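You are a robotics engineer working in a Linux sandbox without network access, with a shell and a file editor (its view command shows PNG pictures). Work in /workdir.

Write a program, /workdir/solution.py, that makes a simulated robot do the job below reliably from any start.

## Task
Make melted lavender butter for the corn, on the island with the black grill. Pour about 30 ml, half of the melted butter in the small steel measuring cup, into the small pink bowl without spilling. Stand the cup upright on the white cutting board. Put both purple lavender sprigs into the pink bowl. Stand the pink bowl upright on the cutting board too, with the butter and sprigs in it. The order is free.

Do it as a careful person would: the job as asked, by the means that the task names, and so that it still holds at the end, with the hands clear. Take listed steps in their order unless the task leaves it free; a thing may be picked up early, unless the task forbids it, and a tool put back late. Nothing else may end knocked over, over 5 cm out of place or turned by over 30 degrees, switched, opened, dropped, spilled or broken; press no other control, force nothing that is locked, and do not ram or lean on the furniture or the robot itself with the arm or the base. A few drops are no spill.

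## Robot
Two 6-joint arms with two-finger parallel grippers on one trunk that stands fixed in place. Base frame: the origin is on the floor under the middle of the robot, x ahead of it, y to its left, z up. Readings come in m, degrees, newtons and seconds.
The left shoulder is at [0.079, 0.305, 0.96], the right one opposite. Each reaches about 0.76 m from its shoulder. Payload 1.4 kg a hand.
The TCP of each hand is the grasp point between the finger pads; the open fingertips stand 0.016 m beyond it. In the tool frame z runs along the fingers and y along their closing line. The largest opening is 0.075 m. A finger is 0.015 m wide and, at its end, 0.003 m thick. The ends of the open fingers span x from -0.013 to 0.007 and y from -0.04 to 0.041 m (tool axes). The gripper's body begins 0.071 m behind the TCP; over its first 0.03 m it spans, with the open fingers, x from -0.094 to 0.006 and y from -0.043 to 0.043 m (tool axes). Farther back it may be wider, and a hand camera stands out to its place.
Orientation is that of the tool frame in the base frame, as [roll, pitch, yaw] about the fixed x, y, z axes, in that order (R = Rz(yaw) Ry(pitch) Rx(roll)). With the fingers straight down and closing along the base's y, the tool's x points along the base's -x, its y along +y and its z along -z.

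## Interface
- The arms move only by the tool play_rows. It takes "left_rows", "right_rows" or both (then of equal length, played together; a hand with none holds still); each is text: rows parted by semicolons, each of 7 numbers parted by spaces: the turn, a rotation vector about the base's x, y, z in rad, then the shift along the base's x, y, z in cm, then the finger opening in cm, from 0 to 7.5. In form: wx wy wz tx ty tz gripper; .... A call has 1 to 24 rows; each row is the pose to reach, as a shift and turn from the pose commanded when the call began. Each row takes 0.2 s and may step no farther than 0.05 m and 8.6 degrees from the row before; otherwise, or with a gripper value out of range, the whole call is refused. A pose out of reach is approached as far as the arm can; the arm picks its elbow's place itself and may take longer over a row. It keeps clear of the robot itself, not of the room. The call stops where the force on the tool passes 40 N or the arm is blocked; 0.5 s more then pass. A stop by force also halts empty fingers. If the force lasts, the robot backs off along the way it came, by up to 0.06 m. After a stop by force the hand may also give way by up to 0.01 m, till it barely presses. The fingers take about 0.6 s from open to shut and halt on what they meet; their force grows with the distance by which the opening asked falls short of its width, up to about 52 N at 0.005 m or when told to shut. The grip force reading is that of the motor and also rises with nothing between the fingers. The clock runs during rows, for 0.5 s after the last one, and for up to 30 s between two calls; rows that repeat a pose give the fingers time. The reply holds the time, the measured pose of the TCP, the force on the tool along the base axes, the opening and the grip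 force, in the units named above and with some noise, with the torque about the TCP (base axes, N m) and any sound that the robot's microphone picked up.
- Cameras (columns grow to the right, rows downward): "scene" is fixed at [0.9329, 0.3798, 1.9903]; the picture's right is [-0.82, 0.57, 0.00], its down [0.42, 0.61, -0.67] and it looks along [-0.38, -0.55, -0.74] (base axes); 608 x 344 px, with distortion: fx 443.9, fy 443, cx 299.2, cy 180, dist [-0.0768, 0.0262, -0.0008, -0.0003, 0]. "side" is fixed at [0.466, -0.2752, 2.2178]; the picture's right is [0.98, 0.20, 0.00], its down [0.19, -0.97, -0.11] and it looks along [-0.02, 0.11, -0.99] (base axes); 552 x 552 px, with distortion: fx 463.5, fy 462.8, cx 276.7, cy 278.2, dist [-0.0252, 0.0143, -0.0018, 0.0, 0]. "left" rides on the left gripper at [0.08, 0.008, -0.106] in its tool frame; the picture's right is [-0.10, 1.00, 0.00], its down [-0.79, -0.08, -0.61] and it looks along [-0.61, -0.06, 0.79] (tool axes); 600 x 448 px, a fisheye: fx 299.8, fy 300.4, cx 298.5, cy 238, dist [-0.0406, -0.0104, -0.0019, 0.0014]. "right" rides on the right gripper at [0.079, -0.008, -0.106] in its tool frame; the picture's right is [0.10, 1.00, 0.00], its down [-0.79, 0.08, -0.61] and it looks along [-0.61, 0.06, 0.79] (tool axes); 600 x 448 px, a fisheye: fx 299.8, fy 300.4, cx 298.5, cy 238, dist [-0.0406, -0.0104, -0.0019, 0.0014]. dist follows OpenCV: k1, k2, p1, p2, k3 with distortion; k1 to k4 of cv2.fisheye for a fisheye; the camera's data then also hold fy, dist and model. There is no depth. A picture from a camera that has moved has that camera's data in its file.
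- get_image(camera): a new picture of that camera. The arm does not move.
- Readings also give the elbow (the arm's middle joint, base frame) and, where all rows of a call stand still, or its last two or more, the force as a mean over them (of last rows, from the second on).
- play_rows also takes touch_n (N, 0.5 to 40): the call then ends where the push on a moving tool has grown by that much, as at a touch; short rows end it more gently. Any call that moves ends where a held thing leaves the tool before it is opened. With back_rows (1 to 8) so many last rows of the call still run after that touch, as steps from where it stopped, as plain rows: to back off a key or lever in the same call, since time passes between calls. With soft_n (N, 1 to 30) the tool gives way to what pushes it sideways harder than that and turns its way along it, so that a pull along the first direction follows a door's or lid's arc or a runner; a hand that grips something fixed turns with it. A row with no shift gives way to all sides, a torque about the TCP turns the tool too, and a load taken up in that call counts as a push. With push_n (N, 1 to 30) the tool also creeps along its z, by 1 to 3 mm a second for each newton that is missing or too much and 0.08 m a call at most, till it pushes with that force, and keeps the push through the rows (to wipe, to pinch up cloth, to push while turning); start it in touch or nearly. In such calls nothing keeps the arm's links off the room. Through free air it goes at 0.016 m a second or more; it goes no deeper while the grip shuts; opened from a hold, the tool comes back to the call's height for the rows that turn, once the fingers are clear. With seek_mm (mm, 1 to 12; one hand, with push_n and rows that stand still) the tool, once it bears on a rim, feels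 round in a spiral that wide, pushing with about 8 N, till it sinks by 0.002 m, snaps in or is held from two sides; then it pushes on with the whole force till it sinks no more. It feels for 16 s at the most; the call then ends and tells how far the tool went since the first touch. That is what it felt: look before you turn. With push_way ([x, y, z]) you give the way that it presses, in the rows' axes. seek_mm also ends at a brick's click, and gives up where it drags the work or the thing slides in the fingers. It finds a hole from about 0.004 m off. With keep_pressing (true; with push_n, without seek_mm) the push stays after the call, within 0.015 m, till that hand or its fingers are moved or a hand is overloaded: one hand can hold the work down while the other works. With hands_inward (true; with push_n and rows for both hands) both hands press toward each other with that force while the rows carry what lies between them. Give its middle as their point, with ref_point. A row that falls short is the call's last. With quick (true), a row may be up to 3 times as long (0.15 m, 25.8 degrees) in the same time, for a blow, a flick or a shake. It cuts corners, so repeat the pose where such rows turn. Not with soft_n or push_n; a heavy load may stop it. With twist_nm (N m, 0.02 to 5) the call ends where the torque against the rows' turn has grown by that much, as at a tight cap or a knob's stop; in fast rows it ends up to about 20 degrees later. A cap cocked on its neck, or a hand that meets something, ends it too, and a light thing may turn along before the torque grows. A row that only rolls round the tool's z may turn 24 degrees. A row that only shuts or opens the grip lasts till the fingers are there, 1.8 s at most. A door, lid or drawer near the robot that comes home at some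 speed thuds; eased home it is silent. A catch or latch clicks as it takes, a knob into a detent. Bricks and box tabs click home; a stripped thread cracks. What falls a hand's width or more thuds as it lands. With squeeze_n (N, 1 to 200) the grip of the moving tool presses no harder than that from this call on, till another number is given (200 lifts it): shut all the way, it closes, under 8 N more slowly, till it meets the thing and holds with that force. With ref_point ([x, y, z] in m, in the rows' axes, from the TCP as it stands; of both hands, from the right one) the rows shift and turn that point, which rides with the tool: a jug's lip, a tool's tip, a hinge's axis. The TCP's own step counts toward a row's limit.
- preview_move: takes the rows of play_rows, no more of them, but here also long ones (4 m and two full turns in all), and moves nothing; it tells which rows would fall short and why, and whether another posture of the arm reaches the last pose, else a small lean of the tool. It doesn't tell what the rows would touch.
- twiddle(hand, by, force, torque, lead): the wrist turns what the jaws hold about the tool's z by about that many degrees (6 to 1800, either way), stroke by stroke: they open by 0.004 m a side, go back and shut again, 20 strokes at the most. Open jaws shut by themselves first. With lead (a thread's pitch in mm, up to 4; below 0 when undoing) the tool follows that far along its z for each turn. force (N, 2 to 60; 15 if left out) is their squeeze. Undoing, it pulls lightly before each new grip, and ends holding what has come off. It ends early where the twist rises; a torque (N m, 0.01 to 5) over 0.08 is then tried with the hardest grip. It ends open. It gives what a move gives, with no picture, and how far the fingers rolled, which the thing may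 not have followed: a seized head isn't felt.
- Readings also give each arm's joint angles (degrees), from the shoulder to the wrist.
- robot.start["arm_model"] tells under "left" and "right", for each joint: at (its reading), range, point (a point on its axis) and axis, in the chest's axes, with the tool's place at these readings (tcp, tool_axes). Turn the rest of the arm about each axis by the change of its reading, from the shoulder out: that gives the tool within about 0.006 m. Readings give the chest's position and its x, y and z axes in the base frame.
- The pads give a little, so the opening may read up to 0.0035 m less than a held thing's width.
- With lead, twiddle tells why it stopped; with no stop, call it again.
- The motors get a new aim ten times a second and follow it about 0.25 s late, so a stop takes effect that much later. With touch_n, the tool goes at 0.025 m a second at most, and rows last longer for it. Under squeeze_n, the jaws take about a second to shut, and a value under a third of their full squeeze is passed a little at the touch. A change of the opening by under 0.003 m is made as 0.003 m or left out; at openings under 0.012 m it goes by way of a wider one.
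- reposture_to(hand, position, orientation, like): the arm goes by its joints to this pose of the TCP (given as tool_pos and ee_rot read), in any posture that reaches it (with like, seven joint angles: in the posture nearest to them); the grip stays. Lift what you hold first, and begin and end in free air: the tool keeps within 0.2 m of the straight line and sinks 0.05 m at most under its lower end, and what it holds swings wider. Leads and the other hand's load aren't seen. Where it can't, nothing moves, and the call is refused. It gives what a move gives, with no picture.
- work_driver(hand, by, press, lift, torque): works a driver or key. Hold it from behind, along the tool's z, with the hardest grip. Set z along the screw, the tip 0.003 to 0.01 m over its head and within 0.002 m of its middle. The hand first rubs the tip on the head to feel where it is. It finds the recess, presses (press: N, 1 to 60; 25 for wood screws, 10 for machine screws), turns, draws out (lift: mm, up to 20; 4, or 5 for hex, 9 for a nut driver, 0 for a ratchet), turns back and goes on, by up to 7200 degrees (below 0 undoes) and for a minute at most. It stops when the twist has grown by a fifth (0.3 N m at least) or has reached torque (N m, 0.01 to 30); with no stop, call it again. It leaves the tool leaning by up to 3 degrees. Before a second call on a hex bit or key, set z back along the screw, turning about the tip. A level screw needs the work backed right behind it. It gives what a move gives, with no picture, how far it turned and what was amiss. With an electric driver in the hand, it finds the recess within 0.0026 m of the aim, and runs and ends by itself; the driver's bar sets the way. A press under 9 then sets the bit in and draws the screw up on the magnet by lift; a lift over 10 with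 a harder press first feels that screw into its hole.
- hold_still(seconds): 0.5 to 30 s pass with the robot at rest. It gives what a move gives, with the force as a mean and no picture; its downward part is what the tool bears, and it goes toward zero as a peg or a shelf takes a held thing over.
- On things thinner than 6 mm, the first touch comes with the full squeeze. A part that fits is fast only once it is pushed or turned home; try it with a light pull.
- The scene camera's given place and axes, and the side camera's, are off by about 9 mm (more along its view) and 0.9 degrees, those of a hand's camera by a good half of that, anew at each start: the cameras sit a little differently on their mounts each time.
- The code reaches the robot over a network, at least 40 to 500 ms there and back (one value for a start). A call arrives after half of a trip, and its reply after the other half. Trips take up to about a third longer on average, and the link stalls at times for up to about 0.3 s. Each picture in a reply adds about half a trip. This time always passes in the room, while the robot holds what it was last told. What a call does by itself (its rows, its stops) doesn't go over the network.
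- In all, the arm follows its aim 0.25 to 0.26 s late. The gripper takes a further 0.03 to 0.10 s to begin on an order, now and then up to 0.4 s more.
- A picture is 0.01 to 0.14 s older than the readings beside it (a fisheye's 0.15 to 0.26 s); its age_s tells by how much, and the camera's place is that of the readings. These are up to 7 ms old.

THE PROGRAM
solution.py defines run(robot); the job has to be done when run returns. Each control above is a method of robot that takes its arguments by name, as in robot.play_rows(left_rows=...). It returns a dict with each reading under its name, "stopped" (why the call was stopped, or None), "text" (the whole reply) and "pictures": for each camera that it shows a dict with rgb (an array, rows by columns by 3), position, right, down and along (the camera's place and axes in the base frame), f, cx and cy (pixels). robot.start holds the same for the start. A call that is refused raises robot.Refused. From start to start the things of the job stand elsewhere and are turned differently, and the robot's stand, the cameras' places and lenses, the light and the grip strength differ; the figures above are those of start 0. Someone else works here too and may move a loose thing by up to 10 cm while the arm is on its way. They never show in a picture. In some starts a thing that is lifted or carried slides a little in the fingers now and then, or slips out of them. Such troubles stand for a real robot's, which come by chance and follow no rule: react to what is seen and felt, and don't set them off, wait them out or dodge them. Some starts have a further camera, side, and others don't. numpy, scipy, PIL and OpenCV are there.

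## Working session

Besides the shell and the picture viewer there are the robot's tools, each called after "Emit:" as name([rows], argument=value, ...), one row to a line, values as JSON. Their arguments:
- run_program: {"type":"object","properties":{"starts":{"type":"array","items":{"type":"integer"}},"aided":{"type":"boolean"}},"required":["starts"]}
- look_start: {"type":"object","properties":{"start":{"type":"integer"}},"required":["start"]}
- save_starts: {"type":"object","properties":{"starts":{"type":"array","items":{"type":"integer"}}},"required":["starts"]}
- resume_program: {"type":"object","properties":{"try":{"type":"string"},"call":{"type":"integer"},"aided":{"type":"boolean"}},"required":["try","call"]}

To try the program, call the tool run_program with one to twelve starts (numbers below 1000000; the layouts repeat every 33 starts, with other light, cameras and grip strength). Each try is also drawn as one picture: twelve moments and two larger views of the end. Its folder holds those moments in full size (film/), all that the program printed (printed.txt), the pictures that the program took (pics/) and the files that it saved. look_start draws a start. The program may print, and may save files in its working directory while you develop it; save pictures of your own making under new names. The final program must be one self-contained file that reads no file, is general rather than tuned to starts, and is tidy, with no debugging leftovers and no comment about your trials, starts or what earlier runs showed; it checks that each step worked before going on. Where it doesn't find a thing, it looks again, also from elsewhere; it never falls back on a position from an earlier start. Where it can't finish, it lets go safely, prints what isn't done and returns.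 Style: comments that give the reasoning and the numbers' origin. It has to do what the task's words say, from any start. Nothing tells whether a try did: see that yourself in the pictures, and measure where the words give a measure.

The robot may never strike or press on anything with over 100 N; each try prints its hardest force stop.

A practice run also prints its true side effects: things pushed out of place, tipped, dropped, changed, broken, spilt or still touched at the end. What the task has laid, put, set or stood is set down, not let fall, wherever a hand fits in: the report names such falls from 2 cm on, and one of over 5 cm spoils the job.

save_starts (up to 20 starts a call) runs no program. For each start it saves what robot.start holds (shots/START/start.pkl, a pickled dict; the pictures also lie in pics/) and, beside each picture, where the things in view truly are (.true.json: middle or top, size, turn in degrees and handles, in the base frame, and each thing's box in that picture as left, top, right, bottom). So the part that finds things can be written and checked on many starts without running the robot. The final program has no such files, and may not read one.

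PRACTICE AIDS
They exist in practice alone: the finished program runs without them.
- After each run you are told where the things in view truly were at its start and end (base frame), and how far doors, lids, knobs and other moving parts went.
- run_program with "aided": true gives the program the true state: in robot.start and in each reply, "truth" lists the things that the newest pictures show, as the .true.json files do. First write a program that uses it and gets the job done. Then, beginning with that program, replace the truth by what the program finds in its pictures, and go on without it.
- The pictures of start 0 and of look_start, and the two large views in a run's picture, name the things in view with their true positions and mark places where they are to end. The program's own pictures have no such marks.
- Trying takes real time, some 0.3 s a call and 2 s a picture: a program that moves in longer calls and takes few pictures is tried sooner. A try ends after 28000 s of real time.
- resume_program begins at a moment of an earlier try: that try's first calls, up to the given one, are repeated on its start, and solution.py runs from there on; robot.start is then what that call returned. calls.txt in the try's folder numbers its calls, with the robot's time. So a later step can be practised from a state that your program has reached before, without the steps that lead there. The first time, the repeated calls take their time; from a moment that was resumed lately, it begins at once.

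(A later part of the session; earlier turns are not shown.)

View /tmp/show.png

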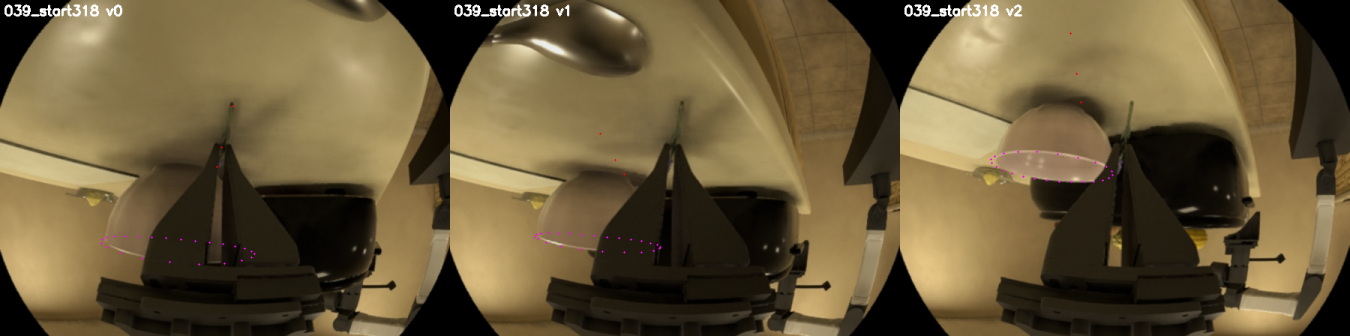

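Emit:
run_program(starts=[400,401,402,403,404,405,406,407,408,409,410,411])

```text
start 400: the program ran to its end; ended at 475 s after 252 calls; force stops 0; side effects: none; picture: runs/040_start400/film.png
truly, at the start (base frame, m): measuring cup middle [0.446, -0.481, 0.946], turned 92.0 degrees; small bowl middle [0.484, -0.292, 0.957], turned 90.0 degrees; cutting board top [0.716, -0.502, 0.924], turned 90.0 degrees; lavender sprig middle [0.326, -0.181, 0.924], turned -7.0 degrees; pink bowl top [0.484, -0.292, 0.927], turned 90.0 degrees; lavender sprig middle [0.34, -0.231, 0.924], turned -2.0 degrees; teaspoon middle [0.325, -0.433, 0.928], turned -83.0 degrees; electric grill cord middle [0.449, 0.434, 0.93]; corn cob middle [0.428, -0.002, 1.077], turned -90.0 degrees; electric grill plug middle [0.4, 0.633, 1.015], turned 0.0 degrees; corn cob middle [0.504, 0.026, 1.076], turned 90.0 degrees; chicken thigh middle [0.603, 0.118, 1.066]; grill plate middle [0.542, 0.028, 1.048], turned 90.0 degrees; tongs middle [0.647, 0.335, 0.935], turned -170.0 degrees; electric grill middle [0.542, 0.028, 0.98], turned 90.0 degrees; jar cap middle [0.525, -0.709, 1.032], turned 117.0 degrees
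truly, at the end (base frame, m): measuring cup middle [0.625, -0.524, 0.95], turned 119.0 degrees; small bowl middle [0.661, -0.316, 0.961], turned 61.0 degrees; cutting board top [0.716, -0.502, 0.924], turned 90.0 degrees; lavender sprig middle [0.665, -0.314, 0.966], turned -98.0 degrees; pink bowl top [0.661, -0.316, 0.931], turned 61.0 degrees; lavender sprig middle [0.66, -0.315, 0.963], turned -42.0 degrees; chicken drumstick middle [0.579, -0.054, 1.066]; chicken thigh middle [0.652, -0.059, 1.065]; electric grill cord middle [0.449, 0.434, 0.93]; corn cob middle [0.504, 0.026, 1.076], turned 90.0 degrees; grill plate middle [0.542, 0.028, 1.048], turned 90.0 degrees; electric grill middle [0.542, 0.028, 0.98], turned 90.0 degrees; corn cob middle [0.428, -0.002, 1.077], turned -90.0 degrees; chicken drumstick middle [0.659, 0.052, 1.066]; teaspoon middle [0.325, -0.433, 0.928], turned -83.0 degrees; cutting board middle [0.716, -0.502, 0.922], turned 89.0 degrees
Could not put the sprigs into the bowl yet: the hand does not get at the sprig.
Could not put the sprigs into the bowl yet: the hand does not get at the sprig.

start 401: the program ran to its end; ended at 424 s after 204 calls; force stops 0; side effects: none; picture: runs/040_start401/film.png
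truly, at the start (base frame, m): measuring cup middle [0.505, -0.408, 0.946], turned -83.0 degrees; small bowl middle [0.483, -0.231, 0.957], turned -94.0 degrees; cutting board top [0.716, -0.402, 0.924], turned 90.0 degrees; lavender sprig middle [0.334, -0.077, 0.924], turned 2.0 degrees; pink bowl top [0.483, -0.231, 0.927], turned -94.0 degrees; lavender sprig middle [0.373, -0.19, 0.924], turned 97.0 degrees; teaspoon middle [0.325, -0.333, 0.928], turned -83.0 degrees; electric grill cord middle [0.449, 0.534, 0.93]; corn cob middle [0.428, 0.098, 1.077], turned -90.0 degrees; jar cap middle [0.525, -0.609, 1.032], turned 117.0 degrees; lavender jar middle [0.525, -0.609, 0.976], turned 117.0 degrees; dish towel middle [0.449, -0.704, 0.938], its own corners [[0.524, -0.667, 0.934], [0.523, -0.738, 0.927], [0.542, -0.737, 0.939], [0.554, -0.69, 0.926]], 20% lying open; corn cob middle [0.504, 0.126, 1.076], turned 90.0 degrees; chicken thigh middle [0.603, 0.218, 1.066]; grill plate middle [0.542, 0.128, 1.048], turned 90.0 degrees; electric grill plug middle [0.4, 0.733, 1.015], turned 0.0 degrees
truly, at the end (base frame, m): measuring cup middle [0.689, -0.258, 0.95], turned -5.0 degrees; small bowl middle [0.668, -0.408, 0.961], turned -153.0 degrees; cutting board top [0.716, -0.402, 0.924], turned 90.0 degrees; lavender sprig middle [0.676, -0.404, 0.964], turned -151.0 degrees; pink bowl top [0.668, -0.408, 0.931], turned -153.0 degrees; lavender sprig middle [0.661, -0.398, 0.964], turned 38.0 degrees; cutting board middle [0.716, -0.402, 0.922], turned 89.0 degrees; electric grill cord middle [0.449, 0.534, 0.93]; jar cap middle [0.525, -0.609, 1.032], turned 117.0 degrees; lavender jar middle [0.525, -0.609, 0.976], turned 117.0 degrees; corn cob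 middle [0.428, 0.098, 1.077], turned -90.0 degrees; teaspoon middle [0.325, -0.333, 0.928], turned -83.0 degrees; corn cob middle [0.504, 0.126, 1.076], turned 90.0 degrees; chicken thigh middle [0.603, 0.218, 1.066]; grill plate middle [0.542, 0.128, 1.048], turned 90.0 degrees; electric grill plug middle [0.4, 0.733, 1.015], turned 0.0 degrees

start 402: the program ran to its end; ended at 438 s after 232 calls; force stops 0; side effects: none; picture: runs/040_start402/film.png
truly, at the start (base frame, m): measuring cup middle [0.418, 0.516, 0.946], turned 77.0 degrees; small bowl middle [0.484, 0.708, 0.957], turned 90.0 degrees; cutting board top [0.716, 0.498, 0.924], turned 90.0 degrees; lavender sprig middle [0.345, 0.81, 0.924], turned 176.0 degrees; pink bowl top [0.484, 0.708, 0.927], turned 90.0 degrees; lavender sprig middle [0.338, 0.735, 0.924], turned -40.0 degrees; teaspoon middle [0.325, 0.567, 0.928], turned -83.0 degrees; jar cap middle [0.525, 0.291, 1.032], turned 117.0 degrees; lavender jar middle [0.525, 0.291, 0.976], turned 117.0 degrees; dish towel middle [0.449, 0.196, 0.938], its own corners [[0.524, 0.233, 0.934], [0.523, 0.162, 0.927], [0.542, 0.163, 0.939], [0.554, 0.21, 0.926]], 20% lying open
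truly, at the end (base frame, m): measuring cup middle [0.634, 0.602, 0.95], turned 101.0 degrees; small bowl middle [0.668, 0.445, 0.961], turned 73.0 degrees; cutting board top [0.716, 0.498, 0.924], turned 90.0 degrees; lavender sprig middle [0.675, 0.429, 0.966], turned 159.0 degrees; pink bowl top [0.668, 0.445, 0.931], turned 73.0 degrees; lavender sprig middle [0.683, 0.455, 0.966], turned -127.0 degrees; jar cap middle [0.525, 0.291, 1.032], turned 117.0 degrees; cutting board middle [0.716, 0.498, 0.922], turned 89.0 degrees; lavender jar middle [0.525, 0.291, 0.976], turned 117.0 degrees; teaspoon middle [0.325, 0.567, 0.928], turned -83.0 degrees; large mug middle [0.626, 0.14, 0.982], turned -54.0 degrees; dish towel middle [0.449, 0.196, 0.938], its own corners [[0.524, 0.233, 0.934], [0.523, 0.162, 0.927], [0.542, 0.163, 0.939], [0.554, 0.21, 0.926]], 20% lying open
truly, parts that move: left island drawer slides from 0 (shut) to 370 (open) mm: 0 at the start, 0 to 0 on the way, 0 at the end

start 403: the program ran to its end; ended at 640 s after 316 calls; force stops 0; side effects: none; picture: runs/040_start403/film.png
truly, at the start (base frame, m): measuring cup middle [0.468, 0.447, 0.946], turned 163.0 degrees; small bowl middle [0.472, 0.735, 0.957], turned -87.0 degrees; cutting board top [0.716, 0.498, 0.924], turned 90.0 degrees; lavender sprig middle [0.327, 0.795, 0.924], turned -180.0 degrees; pink bowl top [0.472, 0.735, 0.927], turned -87.0 degrees; lavender sprig middle [0.316, 0.715, 0.924], turned 84.0 degrees; teaspoon middle [0.325, 0.567, 0.928], turned -83.0 degrees; jar cap middle [0.525, 0.291, 1.032], turned 117.0 degrees; lavender jar middle [0.525, 0.291, 0.976], turned 117.0 degrees; dish towel middle [0.449, 0.196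, 0.938], its own corners [[0.524, 0.233, 0.934], [0.523, 0.162, 0.927], [0.542, 0.163, 0.939], [0.554, 0.21, 0.926]], 20% lying open
truly, at the end (base frame, m): measuring cup middle [0.636, 0.379, 0.95], turned 140.0 degrees; small bowl middle [0.655, 0.569, 0.961], turned -121.0 degrees; cutting board top [0.716, 0.498, 0.924], turned 90.0 degrees; lavender sprig middle [0.664, 0.566, 0.964], turned 161.0 degrees; pink bowl top [0.655, 0.569, 0.931], turned -121.0 degrees; lavender sprig middle [0.663, 0.582, 0.965], turned 47.0 degrees; cutting board middle [0.716, 0.498, 0.922], turned 89.0 degrees; jar cap middle [0.525, 0.291, 1.032], turned 117.0 degrees; lavender jar middle [0.525, 0.291, 0.976], turned 117.0 degrees; teaspoon middle [0.325, 0.567, 0.928], turned -83.0 degrees; chicken thigh middle [0.652, 0.941, 1.065]; chicken drumstick middle [0.579, 0.946, 1.066]; large mug middle [0.626, 0.14, 0.982], turned -54.0 degrees; dish towel middle [0.449, 0.196, 0.938], its own corners [[0.524, 0.233, 0.934], [0.523, 0.162, 0.927], [0.542, 0.163, 0.939], [0.554, 0.21, 0.926]], 20% lying open
truly, parts that move: left island drawer slides from 0 (shut) to 370 (open) mm: 0 at the start, 0 to 0 on the way, 0 at the end
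Could not put the sprigs into the bowl yet: the hand does not get into the bowl.

start 404: the program ran to its end; ended at 377 s after 194 calls; force stops 0; side effects: none; picture: runs/040_start404/film.png
truly, at the start (base frame, m): measuring cup middle [0.449, -0.372, 0.946], turned -51.0 degrees; small bowl middle [0.484, -0.192, 0.957], turned 90.0 degrees; cutting board top [0.716, -0.402, 0.924], turned 90.0 degrees; lavender sprig middle [0.346, -0.094, 0.924], turned -1.0 degrees; pink bowl top [0.484, -0.192, 0.927], turned 90.0 degrees; lavender sprig middle [0.347, -0.164, 0.924], turned -135.0 degrees; teaspoon middle [0.325, -0.333, 0.928], turned -83.0 degrees; electric grill cord middle [0.449, 0.534, 0.93]; corn cob middle [0.428, 0.098, 1.077], turned -90.0 degrees; jar cap middle [0.525, -0.609, 1.032], turned 117.0 degrees; lavender jar middle [0.525, -0.609, 0.976], turned 117.0 degrees; dish towel middle [0.449, -0.704, 0.938], its own corners [[0.524, -0.667, 0.934], [0.523, -0.738, 0.927], [0.542, -0.737, 0.939], [0.554, -0.69, 0.926]], 20% lying open; corn cob middle [0.504, 0.126, 1.076], turned 90.0 degrees; chicken thigh middle [0.603, 0.218, 1.066]; grill plate middle [0.542, 0.128, 1.048], turned 90.0 degrees; electric grill middle [0.542, 0.128, 0.98], turned 90.0 degrees
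truly, at the end (base frame, m): measuring cup middle [0.67, -0.454, 0.95], turned -31.0 degrees; small bowl middle [0.671, -0.279, 0.961], turned 71.0 degrees; cutting board top [0.716, -0.402, 0.924], turned 90.0 degrees; lavender sprig middle [0.67, -0.282, 0.964], turned -22.0 degrees; pink bowl top [0.671, -0.279, 0.931], turned 71.0 degrees; lavender sprig middle [0.668, -0.291, 0.965], turned 157.0 degrees; electric grill cord middle [0.449, 0.534, 0.93]; chicken drumstick middle [0.579, 0.046, 1.066]; chicken thigh middle [0.652, 0.041, 1.065]; cutting board middle [0.716, -0.402, 0.922], turned 89.0 degrees; corn cob middle [0.428, 0.098, 1.077], turned -90.0 degrees; teaspoon middle [0.325, -0.333, 0.928], turned -83.0 degrees; corn cob middle [0.504, 0.126, 1.076], turned 90.0 degrees; chicken thigh middle [0.603, 0.218, 1.066]; grill plate middle [0.542, 0.128, 1.048], turned 90.0 degrees; electric grill middle [0.542, 0.128, 0.98], turned 90.0 degrees

start 405: the program ran to its end; ended at 391 s after 214 calls; force stops 0; side effects: none; picture: runs/040_start405/film.png
truly, at the start (base frame, m): measuring cup middle [0.516, -0.175, 0.946], turned -164.0 degrees; small bowl middle [0.534, 0.034, 0.957], turned -96.0 degrees; cutting board top [0.766, -0.152, 0.924], turned 90.0 degrees; lavender sprig middle [0.377, 0.145, 0.924], turned -180.0 degrees; pink bowl top [0.534, 0.034, 0.927], turned -96.0 degrees; lavender sprig middle [0.37, 0.066, 0.924], turned 73.0 degrees; corn cob middle [0.478, 0.348, 1.077], turned -90.0 degrees; corn cob middle [0.554, 0.376, 1.076], turned 90.0 degrees; dish towel middle [0.499, -0.454, 0.938], its own corners [[0.574, -0.417, 0.934], [0.573, -0.488, 0.927], [0.592, -0.487, 0.939], [0.604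, -0.44, 0.926]], 20% lying open; grill plate middle [0.592, 0.378, 1.048], turned 90.0 degrees; electric grill middle [0.592, 0.378, 0.98], turned 90.0 degrees; chicken drumstick middle [0.629, 0.296, 1.066]; jar cap middle [0.575, -0.359, 1.032], turned 117.0 degrees; lavender jar middle [0.575, -0.359, 0.976], turned 117.0 degrees; teaspoon middle [0.375, -0.083, 0.928], turned -83.0 degrees; chicken thigh middle [0.653, 0.468, 1.066]
truly, at the end (base frame, m): measuring cup middle [0.665, -0.239, 0.95], turned 140.0 degrees; small bowl middle [0.709, -0.078, 0.961], turned -130.0 degrees; cutting board top [0.766, -0.152, 0.924], turned 90.0 degrees; lavender sprig middle [0.715, -0.082, 0.965], turned -169.0 degrees; pink bowl top [0.709, -0.078, 0.931], turned -130.0 degrees; lavender sprig middle [0.717, -0.075, 0.964], turned 24.0 degrees; cutting board middle [0.766, -0.152, 0.922], turned 89.0 degrees; teaspoon middle [0.375, -0.083, 0.928], turned -83.0 degrees; jar cap middle [0.575, -0.359, 1.032], turned 117.0 degrees; lavender jar middle [0.575, -0.359, 0.976], turned 117.0 degrees; chicken drumstick middle [0.629, 0.296, 1.066]; chicken thigh middle [0.702, 0.291, 1.065]; corn cob middle [0.478, 0.348, 1.077], turned -90.0 degrees; rubber spatula middle [1.071, -0.2, 0.924], turned -180.0 degrees; corn cob middle [0.554, 0.376, 1.076], turned 90.0 degrees; grill plate middle [0.592, 0.378, 1.048], turned 90.0 degrees

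start 406: the program ran to its end; ended at 420 s after 226 calls; force stops 0; side effects: none; picture: runs/040_start406/film.png
truly, at the start (base frame, m): measuring cup middle [0.482, 0.529, 0.946], turned 66.0 degrees; small bowl middle [0.484, 0.708, 0.957], turned 90.0 degrees; cutting board top [0.716, 0.498, 0.924], turned 90.0 degrees; lavender sprig middle [0.327, 0.795, 0.924], turned -180.0 degrees; pink bowl top [0.484, 0.708, 0.927], turned 90.0 degrees; lavender sprig middle [0.341, 0.714, 0.924], turned 115.0 degrees; teaspoon middle [0.325, 0.567, 0.928], turned -83.0 degrees; jar cap middle [0.525, 0.291, 1.032], turned 117.0 degrees; lavender jar middle [0.525, 0.291, 0.976], turned 117.0 degrees; dish towel middle [0.449, 0.196, 0.938], its own corners [[0.524, 0.233, 0.934], [0.523, 0.162, 0.927], [0.542, 0.163, 0.939], [0.554, 0.21, 0.926]], 20% lying open
truly, at the end (base frame, m): measuring cup middle [0.721, 0.324, 0.95], turned -34.0 degrees; small bowl middle [0.658, 0.473, 0.961], turned 62.0 degrees; cutting board top [0.716, 0.498, 0.924], turned 90.0 degrees; lavender sprig middle [0.651, 0.489, 0.967], turned -90.0 degrees; pink bowl top [0.658, 0.473, 0.931], turned 62.0 degrees; lavender sprig middle [0.66, 0.489, 0.963], turned 89.0 degrees; cutting board middle [0.716, 0.498, 0.922], turned 89.0 degrees; jar cap middle [0.525, 0.291, 1.032], turned 117.0 degrees; lavender jar middle [0.525, 0.291, 0.976], turned 117.0 degrees; teaspoon middle [0.325, 0.567, 0.928], turned -83.0 degrees; dish towel middle [0.449, 0.196, 0.938], its own corners [[0.524, 0.233, 0.934], [0.523, 0.162, 0.927], [0.542, 0.163, 0.939], [0.554, 0.21, 0.926]], 20% lying open; large mug middle [0.626, 0.14, 0.982], turned -54.0 degrees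; rubber spatula middle [1.021, 0.45, 0.924], turned -180.0 degrees
truly, parts that move: left island drawer slides from 0 (shut) to 370 (open) mm: 0 at the start, 0 to 0 on the way, 0 at the end
Could not pour the butter yet: the cup has slid in the fingers.

start 407: the program ran to its end; ended at 361 s after 200 calls; force stops 0; side effects: none; picture: runs/040_start407/film.png
truly, at the start (base frame, m): measuring cup middle [0.474, -0.272, 0.946], turned -104.0 degrees; small bowl middle [0.482, -0.064, 0.957], turned -90.0 degrees; cutting board top [0.716, -0.302, 0.924], turned 90.0 degrees; lavender sprig middle [0.328, -0.052, 0.924], turned 55.0 degrees; pink bowl top [0.482, -0.064, 0.927], turned -90.0 degrees; lavender sprig middle [0.393, -0.162, 0.924], turned -91.0 degrees; dish towel middle [0.449, -0.604, 0.938], its own corners [[0.524, -0.567, 0.934], [0.523, -0.638, 0.927], [0.542, -0.637, 0.939], [0.554, -0.59, 0.926]], 20% lying open; teaspoon middle [0.325, -0.233, 0.928], turned -83.0 degrees; jar cap middle [0.525, -0.509, 1.032], turned 117.0 degrees; electric grill cord middle [0.449, 0.634, 0.93]; lavender jar middle [0.525, -0.509, 0.976], turned 117.0 degrees; corn cob middle [0.428, 0.198, 1.077], turned -90.0 degrees; corn cob middle [0.504, 0.226, 1.076], turned 90.0 degrees; grill plate middle [0.542, 0.228, 1.048], turned 90.0 degrees; chicken thigh middle [0.603, 0.318, 1.066]; electric grill plug middle [0.4, 0.833, 1.015], turned 0.0 degrees
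truly, at the end (base frame, m): measuring cup middle [0.615, -0.403, 0.95], turned -167.0 degrees; small bowl middle [0.654, -0.203, 0.961], turned -96.0 degrees; cutting board top [0.716, -0.302, 0.924], turned 90.0 degrees; lavender sprig middle [0.647, -0.199, 0.963], turned 63.0 degrees; pink bowl top [0.654, -0.203, 0.931], turned -96.0 degrees; lavender sprig middle [0.642, -0.198, 0.969], turned -23.0 degrees; cutting board middle [0.716, -0.302, 0.922], turned 89.0 degrees; electric grill cord middle [0.449, 0.634, 0.93]; corn cob middle [0.428, 0.198, 1.077], turned -90.0 degrees; chicken thigh middle [0.652, 0.141, 1.065]; chicken drumstick middle [0.579, 0.146, 1.066]; teaspoon middle [0.325, -0.233, 0.928], turned -83.0 degrees; jar cap middle [0.525, -0.509, 1.032], turned 117.0 degrees; corn cob middle [0.504, 0.226, 1.076], turned 90.0 degrees; lavender jar middle [0.525, -0.509, 0.976], turned 117.0 degrees; grill plate middle [0.542, 0.228, 1.048], turned 90.0 degrees

start 408: the program ran to its end; ended at 607 s after 265 calls; force stops 0; side effects: none; picture: runs/040_start408/film.png
truly, at the start (base frame, m): measuring cup middle [0.461, -0.462, 0.946], turned 33.0 degrees; small bowl middle [0.484, -0.292, 0.957], turned 90.0 degrees; cutting board top [0.716, -0.502, 0.924], turned 90.0 degrees; lavender sprig middle [0.326, -0.223, 0.924], turned 158.0 degrees; pink bowl top [0.484, -0.292, 0.927], turned 90.0 degrees; lavender sprig middle [0.344, -0.28, 0.924], turned -21.0 degrees; teaspoon middle [0.325, -0.433, 0.928], turned -83.0 degrees; electric grill cord middle [0.449, 0.434, 0.93]; corn cob middle [0.428, -0.002, 1.077], turned -90.0 degrees; electric grill plug middle [0.4, 0.633, 1.015], turned 0.0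 degrees; corn cob middle [0.504, 0.026, 1.076], turned 90.0 degrees; chicken thigh middle [0.603, 0.118, 1.066]; grill plate middle [0.542, 0.028, 1.048], turned 90.0 degrees; tongs middle [0.647, 0.335, 0.935], turned -170.0 degrees; electric grill middle [0.542, 0.028, 0.98], turned 90.0 degrees; jar cap middle [0.525, -0.709, 1.032], turned 117.0 degrees
truly, at the end (base frame, m): measuring cup middle [0.663, -0.529, 0.95], turned 42.0 degrees; small bowl middle [0.664, -0.316, 0.961], turned 86.0 degrees; cutting board top [0.716, -0.502, 0.924], turned 90.0 degrees; lavender sprig middle [0.67, -0.315, 0.964], turned 136.0 degrees; pink bowl top [0.664, -0.316, 0.931], turned 86.0 degrees; lavender sprig middle [0.666, -0.323, 0.964], turned -39.0 degrees; chicken thigh middle [0.652, -0.059, 1.065]; electric grill cord middle [0.449, 0.434, 0.93]; chicken drumstick middle [0.579, -0.054, 1.066]; cutting board middle [0.716, -0.502, 0.922], turned 89.0 degrees; corn cob middle [0.428, -0.002, 1.077], turned -90.0 degrees; chicken drumstick middle [0.659, 0.052, 1.066]; grill plate middle [0.542, 0.028, 1.048], turned 90.0 degrees; corn cob middle [0.504, 0.026, 1.076], turned 90.0 degrees; electric grill plug middle [0.4, 0.633, 1.015], turned 0.0 degrees; electric grill middle [0.542, 0.028, 0.98], turned 90.0 degrees
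Not sure: a sprig that was laid is seen neither in the bowl nor outside it.

start 409: the program ran to its end; ended at 417 s after 212 calls; force stops 0; side effects: none; picture: runs/040_start409/film.png
truly, at the start (base frame, m): measuring cup middle [0.423, -0.491, 0.946], turned -85.0 degrees; small bowl middle [0.483, -0.215, 0.957], turned 87.0 degrees; cutting board top [0.716, -0.402, 0.924], turned 90.0 degrees; lavender sprig middle [0.361, -0.088, 0.924], turned 171.0 degrees; pink bowl top [0.483, -0.215, 0.927], turned 87.0 degrees; lavender sprig middle [0.382, -0.203, 0.924], turned 84.0 degrees; teaspoon middle [0.325, -0.333, 0.928], turned -83.0 degrees; electric grill cord middle [0.449, 0.534, 0.93]; corn cob middle [0.428, 0.098, 1.077], turned -90.0 degrees; jar cap middle [0.525, -0.609, 1.032], turned 117.0 degrees; lavender jar middle [0.525, -0.609, 0.976], turned 117.0 degrees; dish towel middle [0.449, -0.704, 0.938], its own corners [[0.524, -0.667, 0.934], [0.523, -0.738, 0.927], [0.542, -0.737, 0.939], [0.554, -0.69, 0.926]], 20% lying open; corn cob middle [0.504, 0.126, 1.076], turned 90.0 degrees; chicken thigh middle [0.603, 0.218, 1.066]; grill plate middle [0.542, 0.128, 1.048], turned 90.0 degrees; electric grill plug middle [0.4, 0.733, 1.015], turned 0.0 degrees
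truly, at the end (base frame, m): measuring cup middle [0.692, -0.231, 0.95], turned -16.0 degrees; small bowl middle [0.656, -0.369, 0.961], turned 65.0 degrees; cutting board top [0.716, -0.402, 0.924], turned 90.0 degrees; lavender sprig middle [0.649, -0.364, 0.964], turned 141.0 degrees; pink bowl top [0.656, -0.369, 0.931], turned 65.0 degrees; lavender sprig middle [0.659, -0.383, 0.967], turned 56.0 degrees; cutting board middle [0.716, -0.402, 0.922], turned 89.0 degrees; electric grill cord middle [0.449, 0.534, 0.93]; corn cob middle [0.428, 0.098, 1.077], turned -90.0 degrees; chicken thigh middle [0.652, 0.041, 1.065]; chicken drumstick middle [0.579, 0.046, 1.066]; corn cob middle [0.504, 0.126, 1.076], turned 90.0 degrees; teaspoon middle [0.325, -0.333, 0.928], turned -83.0 degrees; chicken thigh middle [0.603, 0.218, 1.066]; grill plate middle [0.542, 0.128, 1.048], turned 90.0 degrees; jar cap middle [0.525, -0.609, 1.032], turned 117.0 degrees

start 410: the program ran to its end; ended at 435 s after 207 calls; force stops 0; side effects: none; picture: runs/040_start410/film.png
truly, at the start (base frame, m): measuring cup middle [0.475, -0.422, 0.946], turned -122.0 degrees; small bowl middle [0.476, -0.157, 0.957], turned -90.0 degrees; cutting board top [0.716, -0.402, 0.924], turned 90.0 degrees; lavender sprig middle [0.327, -0.228, 0.924], turned 14.0 degrees; pink bowl top [0.476, -0.157, 0.927], turned -90.0 degrees; lavender sprig middle [0.331, -0.184, 0.924], turned 1.0 degrees; teaspoon middle [0.325, -0.333, 0.928], turned -83.0 degrees; electric grill cord middle [0.449, 0.534, 0.93]; corn cob middle [0.428, 0.098, 1.077], turned -90.0 degrees; jar cap middle [0.525, -0.609, 1.032], turned 117.0 degrees; lavender jar middle [0.525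, -0.609, 0.976], turned 117.0 degrees; corn cob middle [0.504, 0.126, 1.076], turned 90.0 degrees; dish towel middle [0.449, -0.704, 0.938], its own corners [[0.524, -0.667, 0.934], [0.523, -0.738, 0.927], [0.542, -0.737, 0.939], [0.554, -0.69, 0.926]], 20% lying open; chicken thigh middle [0.603, 0.218, 1.066]; grill plate middle [0.542, 0.128, 1.048], turned 90.0 degrees; electric grill plug middle [0.4, 0.733, 1.015], turned 0.0 degrees
truly, at the end (base frame, m): measuring cup middle [0.656, -0.472, 0.95], turned -75.0 degrees; small bowl middle [0.654, -0.218, 0.961], turned -95.0 degrees; cutting board top [0.716, -0.402, 0.924], turned 90.0 degrees; lavender sprig middle [0.651, -0.22, 0.962], turned -43.0 degrees; pink bowl top [0.654, -0.218, 0.931], turned -95.0 degrees; lavender sprig middle [0.662, -0.236, 0.969], turned 63.0 degrees; chicken drumstick middle [0.579, 0.046, 1.066]; chicken thigh middle [0.652, 0.041, 1.065]; cutting board middle [0.716, -0.402, 0.922], turned 89.0 degrees; teaspoon middle [0.325, -0.333, 0.928], turned -83.0 degrees; corn cob middle [0.504, 0.126, 1.076], turned 90.0 degrees; electric grill plug middle [0.4, 0.733, 1.015], turned 0.0 degrees; grill plate middle [0.542, 0.128, 1.048], turned 90.0 degrees; chicken drumstick middle [0.659, 0.152, 1.066]; electric grill cord middle [0.449, 0.534, 0.93]; corn cob middle [0.428, 0.098, 1.077], turned -90.0 degrees

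start 411: the program ran to its end; ended at 468 s after 240 calls; force stops 0; side effects: none; picture: runs/040_start411/film.png
truly, at the start (base frame, m): measuring cup middle [0.421, -0.478, 0.946], turned 87.0 degrees; small bowl middle [0.484, -0.292, 0.957], turned 90.0 degrees; cutting board top [0.716, -0.502, 0.924], turned 90.0 degrees; lavender sprig middle [0.324, -0.209, 0.924], turned 17.0 degrees; pink bowl top [0.484, -0.292, 0.927], turned 90.0 degrees; lavender sprig middle [0.363, -0.26, 0.924], turned -180.0 degrees; teaspoon middle [0.325, -0.433, 0.928], turned -83.0 degrees; electric grill cord middle [0.449, 0.434, 0.93]; corn cob middle [0.428, -0.002, 1.077], turned -90.0 degrees; electric grill plug middle [0.4, 0.633, 1.015], turned 0.0 degrees; corn cob middle [0.504, 0.026, 1.076], turned 90.0 degrees; chicken thigh middle [0.603, 0.118, 1.066]; grill plate middle [0.542, 0.028, 1.048], turned 90.0 degrees; tongs middle [0.647, 0.335, 0.935], turned -170.0 degrees; jar cap middle [0.525, -0.709, 1.032], turned 117.0 degrees; electric grill middle [0.542, 0.028, 0.98], turned 90.0 degrees
truly, at the end (base frame, m): measuring cup middle [0.684, -0.506, 0.95], turned 31.0 degrees; small bowl middle [0.656, -0.318, 0.961], turned 135.0 degrees; cutting board top [0.716, -0.502, 0.924], turned 90.0 degrees; lavender sprig middle [0.658, -0.32, 0.964], turned 62.0 degrees; pink bowl top [0.656, -0.318, 0.931], turned 135.0 degrees; lavender sprig middle [0.651, -0.314, 0.964], turned -118.0 degrees; electric grill cord middle [0.449, 0.434, 0.93]; cutting board middle [0.716, -0.502, 0.922], turned 89.0 degrees; chicken thigh middle [0.652, -0.059, 1.065]; chicken drumstick middle [0.579, -0.054, 1.066]; corn cob middle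 [0.428, -0.002, 1.077], turned -90.0 degrees; electric grill plug middle [0.4, 0.633, 1.015], turned 0.0 degrees; corn cob middle [0.504, 0.026, 1.076], turned 90.0 degrees; chicken thigh middle [0.603, 0.118, 1.066]; grill plate middle [0.542, 0.028, 1.048], turned 90.0 degrees; tongs middle [0.647, 0.335, 0.935], turned -170.0 degrees
```

```bash
cd /workdir; for s in 400 403 408; do echo == $s; sed -n '/STEP move_sprig/,$p' runs/040_start$s/log.txt | grep -vE "low look|at grasp|width|over |stood|lifted|miss" | cut -c1-170 | head -50; done; echo == 406; grep -E "cup|width|TROUBLE|grasp" runs/040_start406/log.txt | cut -c1-170 | sed -n 2,22p; echo; grep -h "poured" runs/040_*/log.txt | grep -v meter | cut -c1-80; grep -h draw runs/040_*/log.txt | grep -v "\[0. 0. 0.\]"
```

```text
== 400
[239s cpu 55 v28] STEP move_sprig
[283s cpu 64 v32] pressed [0.0033 0.0017 0.0003]
[289s cpu 64 v32] tight 0.0064
[289s cpu 65 v32] draw [0. 0. 0.]
[296s cpu 66 v33] release 0.018 0.0064
[308s cpu 66 v34] lines [0.9488 0.1635]
[308s cpu 66 v34] STEP move_sprig
[314s cpu 69 v35] not seen from hover
[323s cpu 72 v36] TROUBLE the hand does not get at the sprig
[326s cpu 72 v36] STEP move_sprig
[326s cpu 73 v36] TROUBLE the hand does not get at the sprig
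[329s cpu 73 v36] STEP move_bowl
[340s cpu 74 v38] grasp -165.0 0.0137
[350s cpu 74 v38] place bowl 0.016 [ 0.6402 -0.3114] 0.075
[368s cpu 75 v39] STEP move_sprig
[389s cpu 79 v41] pressed [0.0018 0.0001 0.0021]
[392s cpu 79 v41] raked [-0.0014 -0.0161 -0.0012]
[399s cpu 82 v42] now at [-0.0114 -0.0208  0.    ] 4.0
[399s cpu 82 v42] STEP move_sprig
[418s cpu 87 v44] pressed [-0.0002  0.0009  0.0039]
[424s cpu 87 v44] tight 0.0039
[424s cpu 87 v44] draw [0. 0. 0.]
[434s cpu 89 v45] release 0.0114 0.0039
[446s cpu 90 v46] lines [0.9573 0.8374]
[446s cpu 90 v46] STEP inspect
[475s cpu 95 v51] lines [0.9992 0.7761]
[475s cpu 95 v51] inspect [ 0.712  -0.4967 -1.    ] {'cup': (array([ 0.6333, -0.5542,  0.9268]), 0.072), 'bowl': (array([ 0.6504, -0.308 ,  0.9246]), 0.067)}
== 403
[229s cpu 47 v26] STEP move_sprig
[250s cpu 50 v28] pressed [ 0.0007 -0.      0.0041]
[256s cpu 50 v28] tight 0.0065
[256s cpu 50 v28] draw [0. 0. 0.]
[267s cpu 54 v29] TROUBLE the hand does not get into the bowl
[276s cpu 54 v29] STEP move_sprig
[280s cpu 55 v30] not seen from hover
[373s cpu 86 v43] pressed [-0.0012 -0.0002  0.007 ]
[376s cpu 86 v43] raked [-0.0046  0.0443  0.0047]
[383s cpu 89 v44] now at [0.0196 0.0533 0.    ] 12.0
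[383s cpu 89 v44] STEP move_sprig
[408s cpu 90 v46] pressed [-0.0006  0.0004  0.007 ]
[415s cpu 91 v46] tight 0.0054
[415s cpu 91 v46] draw [-0.01   0.     0.004]
[428s cpu 94 v47] release 0.018 0.0054
[442s cpu 95 v48] lines [0.9476 0.6741]
[442s cpu 95 v48] STEP move_sprig
[570s cpu 128 v61] lines [0.9918 0.8657]
[570s cpu 128 v61] STEP move_bowl
[579s cpu 130 v63] grasp -75.0 0.012
[593s cpu 130 v63] place bowl 0.0205 [0.674  0.5719] 0.09
[614s cpu 131 v64] STEP inspect
[640s cpu 136 v69] lines [0.987  0.7636]
[640s cpu 136 v69] inspect [0.738  0.5119 0.    ] {'cup': (array([0.6875, 0.361 , 0.925 ]), 0.099), 'bowl': (array([0.6746, 0.5833, 0.9265]), 0.087)}
== 408
[275s cpu 55 v29] STEP move_sprig
[298s cpu 61 v31] pressed [-0.0006 -0.0011  0.0008]
[305s cpu 61 v31] tight 0.0049
[305s cpu 61 v31] draw [0. 0. 0.]
[313s cpu 62 v32] release 0.018 0.0049
[328s cpu 63 v33] lines [0.9878 0.0763]
[328s cpu 63 v33] STEP move_sprig
[346s cpu 65 v35] pressed [ 0.0013 -0.0003  0.0007]
[354s cpu 65 v35] tight 0.0049
[354s cpu 65 v35] draw [0. 0. 0.]
[360s cpu 66 v36] release 0.018 0.0049
[374s cpu 67 v37] lines [1.     0.5056]
[381s cpu 68 v38] lines [1.     0.4876]
[397s cpu 69 v39] lines [0.9974 0.3773]
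[525s cpu 101 v51] STEP move_bowl
[544s cpu 103 v53] grasp -150.0 0.0139
[558s cpu 103 v53] place bowl 0.016 [ 0.6582 -0.3119] 0.075
[576s cpu 104 v54] STEP inspect
[606s cpu 109 v59] lines [0.9838 0.9279]
[606s cpu 109 v59] inspect [ 0.73   -0.4972  0.    ] {'cup': (array([ 0.6447, -0.5489,  0.9249]), 0.065), 'bowl': (array([ 0.6743, -0.3068,  0.9272]), 0.065)}
== 406
[112s cpu 42 v12] hover cup [-0.0011 -0.0012 -0.0004] 0.0
[115s cpu 42 v13] low look cup True [0. 0. 0.] 0.0
[115s cpu 42 v13] grasp -105.0 0.0093
[120s cpu 42 v13] at grasp [ 0.0009  0.0001 -0.0001]
[122s cpu 42 v13] width 0.0073
[126s cpu 42 v13] TROUBLE the cup has slid in the fingers
[144s cpu 44 v15] hover cup [-0.0002  0.0036 -0.0003] 13.9985
[148s cpu 44 v16] low look cup True [0. 0. 0.] 0.0
[148s cpu 44 v16] grasp -90.0 0.0093
[153s cpu 44 v16] at grasp [0.0038 0.001  0.002 ]
[154s cpu 44 v16] width 0.0076
[219s cpu 48 v25] place cup 0.0127 [0.6834 0.3593] 0.105
[268s cpu 55 v29] width 0.0062
[335s cpu 68 v35] width 0.0059
[364s cpu 72 v39] grasp -165.0 0.0139
[368s cpu 73 v39] at grasp [ 0.002  -0.0003  0.0006]
[370s cpu 73 v39] width 0.0076
[419s cpu 79 v45] inspect [0.716  0.5048 0.    ] {'cup': (array([0.6843, 0.3553, 0.9261]), 0.106), 'bowl': (array([0.6603, 0.4814, 0.9234]), 0.094)}

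[239s cpu 55 v28] poured 29.293 31.7773
[241s cpu 51 v25] poured 29.148 45.7621
[222s cpu 50 v25] poured 30.0 47.2665
[229s cpu 47 v26] poured 28.3099 43.8242
[221s cpu 50 v24] poured 28.5735 41.7514
[236s cpu 53 v27] poured 29.1877 46.2661
[244s cpu 51 v27] poured 29.0449 44.2449
[209s cpu 50 v25] poured 29.2523 45.1972
[275s cpu 55 v29] poured 29.0846 44.4209
[237s cpu 51 v25] poured 29.2607 44.7295
[249s cpu 47 v25] poured 28.3731 31.8146
[247s cpu 53 v27] poured 29.4047 45.7149
[415s cpu 91 v46] draw [-0.01   0.     0.004]
[377s cpu 82 v41] draw [-0.0283  0.0283  0.004 ]
```

```bash
cd /workdir; grep -H "poured" runs/025_*/log.txt | grep -v meter | cut -c1-90; grep -H -i "spil" runs/025_*/*.txt | cut -c1-200 | head; cat /tmp/dump_fn.py; sed -n '/STEP move_sprig/,$p' runs/040_start403/log.txt | head -16 | cut -c1-200; sed -n '/STEP move_sprig/,$p' runs/040_start400/log.txt | head -24 | cut -c1-200
```

```text
runs/025_start173/log.txt:[220s cpu 65 v24] poured 30.2797 45.3247
runs/025_start174/log.txt:[239s cpu 68 v24] poured 29.8973 46.1553
runs/025_start176/log.txt:[233s cpu 64 v25] poured 30.2668 47.8594
runs/025_start177/log.txt:[236s cpu 68 v24] poured 30.2566 46.6513
runs/025_start179/log.txt:[274s cpu 70 v25] poured 30.3224 31.9609
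runs/025_start180/log.txt:[238s cpu 71 v24] poured 30.2941 46.9381
runs/025_start182/log.txt:[261s cpu 67 v25] poured 30.25 46.9673
runs/025_start185/log.txt:[330s cpu 78 v27] poured 29.468 45.7426

def dump_plan(job, vessel, load, near, count=3000):
    arm, w = job.arm, job.world
    rnd = np.random.default_rng(1)
    dx, dy, z, yaw, ax = rnd.uniform((-0.15, -0.2, 0.14, -180, -180), (0.05, 0.2, 0.25, 180, 180), (count, 5)).T
    base = shift(near[0] + dx, near[1] + dy, TOP + z) @ turn('z', yaw)
    poses = (base @ shift(z=0.04) @ turn('z', ax))[:, None] @ turn('y', np.linspace(0, 100, 9)) @ (turn('z', -ax) @ shift(z=-0.04))[:, None]
    q = arm.solve(poses @ inverse(load.pose))
    ok = np.isfinite(q).all((1, 2)) & (arm.reach_left(q).min(1) > 3) & (np.abs(np.diff(q, axis=1)).max((1, 2)) < 35) & (base[:, 0, 3] > w.edge + 0.08)
    if not ok.any(): return -1, None
    poses, q = poses[ok], q[ok]
    r = np.minimum(arm.room(q, SHUT, load).min(1), 0.03)
    if vessel is CUP:
        r -= 0.2 * np.maximum(0.2 - length(poses[:, -1, :2, 3] - w.at['bowl'][:2, 3]), 0)
    if arm.load is not None: r -= 0.00005 * np.abs(q[:, 0] - arm.q).max(1)
    return r.max(), poses[np.argmax(r)]

def dump(job, vessel):
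    arm, w = job.arm, job.world
    w.edge = w.board[0] - 0.42
    near = w.at[vessel.name][:2, 3]
    job.take(vessel, (lambda: best_grasp(arm, vessel, lambda load, _: dump_plan(job, vessel, load, near)[0], np.zeros_like)))
    arm.rise(0.08)
    r, poses = dump_plan(job, vessel, arm.load, near, 20000)
    print('room', r)
    job.carry(poses[0])
    poses = np.concatenate([blend(a, b, np.linspace(0, 1, 4)[:-1]) for a, b in zip(poses, poses[1:])] + [poses[-1:]])
    path = arm.solve(poses @ inverse(arm.load.pose))
    arm.follow(path + np.linspace(1, 0, len(path))[:, None] * (arm.q - path[0]), (0.01, 3))
    arm.wait(15)
    job.eye.look()
[229s cpu 47 v26] STEP move_sprig
[237s cpu 49 v27] hover sprig [0.0057 0.0071 0.    ] 0.0 0.0247 along skew pitch lean [ 6.  0. 30. -0.] None
[241s cpu 50 v28] low look sprig True [ 0.0019 -0.0009  0.    ] 0.0
[250s cpu 50 v28] pressed [ 0.0007 -0.      0.0041]
[255s cpu 50 v28] width 0.0065
[256s cpu 50 v28] tight 0.0065
[256s cpu 50 v28] draw [0. 0. 0.]
[266s cpu 54 v28] over 0.0906
[267s cpu 54 v29] hover bowl [0.0223 0.0792 0.0036]
[267s cpu 54 v29] TROUBLE the hand does not get into the bowl
[276s cpu 54 v29] STEP move_sprig
[280s cpu 55 v30] not seen from hover
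[335s cpu 76 v39] hover sprig [ 0.082  -0.0162  0.    ] 96.0 -0.36 along skew pitch lean [29.  0. 40. -0.] None
[343s cpu 79 v40] hover sprig [0.015  0.0015 0.    ] 0.0 0.0193 along skew pitch lean [-0.  0. -0. 25.] [0.   0.07 0.  ]
[348s cpu 81 v41] low look sprig True [-0.0135  0.      0.    ] 0.0
[356s cpu 85 v42] hover sprig [-0.0075  0.      0.    ] 0.0 0.0116 along skew pitch lean [-8.  0. -9. 20.] [0.   0.07 0.  ]
[239s cpu 55 v28] STEP move_sprig
[249s cpu 58 v29] hover sprig [-0.0022 -0.0022  0.    ] 0.0 0.0149 along skew pitch lean [ -5. -15. -20.  -0.] None
[255s cpu 61 v30] low look sprig True [0.0751 0.016  0.    ] 4.0
[269s cpu 63 v31] hover sprig [0.0016 0.0004 0.    ] 0.0 0.0111 along skew pitch lean [ 7.  0. 10. -0.] None
[273s cpu 64 v32] low look sprig True [0.0016 0.0004 0.    ] 0.0
[283s cpu 64 v32] pressed [0.0033 0.0017 0.0003]
[288s cpu 64 v32] width 0.0064
[289s cpu 64 v32] tight 0.0064
[289s cpu 65 v32] draw [0. 0. 0.]
[295s cpu 65 v32] over 0.092
[296s cpu 66 v33] hover bowl [ 0.0002 -0.0028 -0.0011]
[296s cpu 66 v33] release 0.018 0.0064
[308s cpu 66 v34] lines [0.9488 0.1635]
[308s cpu 66 v34] STEP move_sprig
[314s cpu 69 v35] not seen from hover
[323s cpu 72 v36] hover sprig [0.0136 0.0006 0.    ] 0.0 -0.0005 along skew pitch lean [-25.   0.  37. -20.] [ 0.   -0.04  0.  ]
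[323s cpu 72 v36] TROUBLE the hand does not get at the sprig
[326s cpu 72 v36] STEP move_sprig
[326s cpu 73 v36] TROUBLE the hand does not get at the sprig
[329s cpu 73 v36] STEP move_bowl
[336s cpu 74 v37] hover bowl [-0.002  -0.002  -0.0011] 0.0
[340s cpu 74 v38] low look bowl True [0. 0. 0.] 0.0
[340s cpu 74 v38] grasp -165.0 0.0137
[344s cpu 74 v38] at grasp [ 0.0006  0.0002 -0.0013]
```

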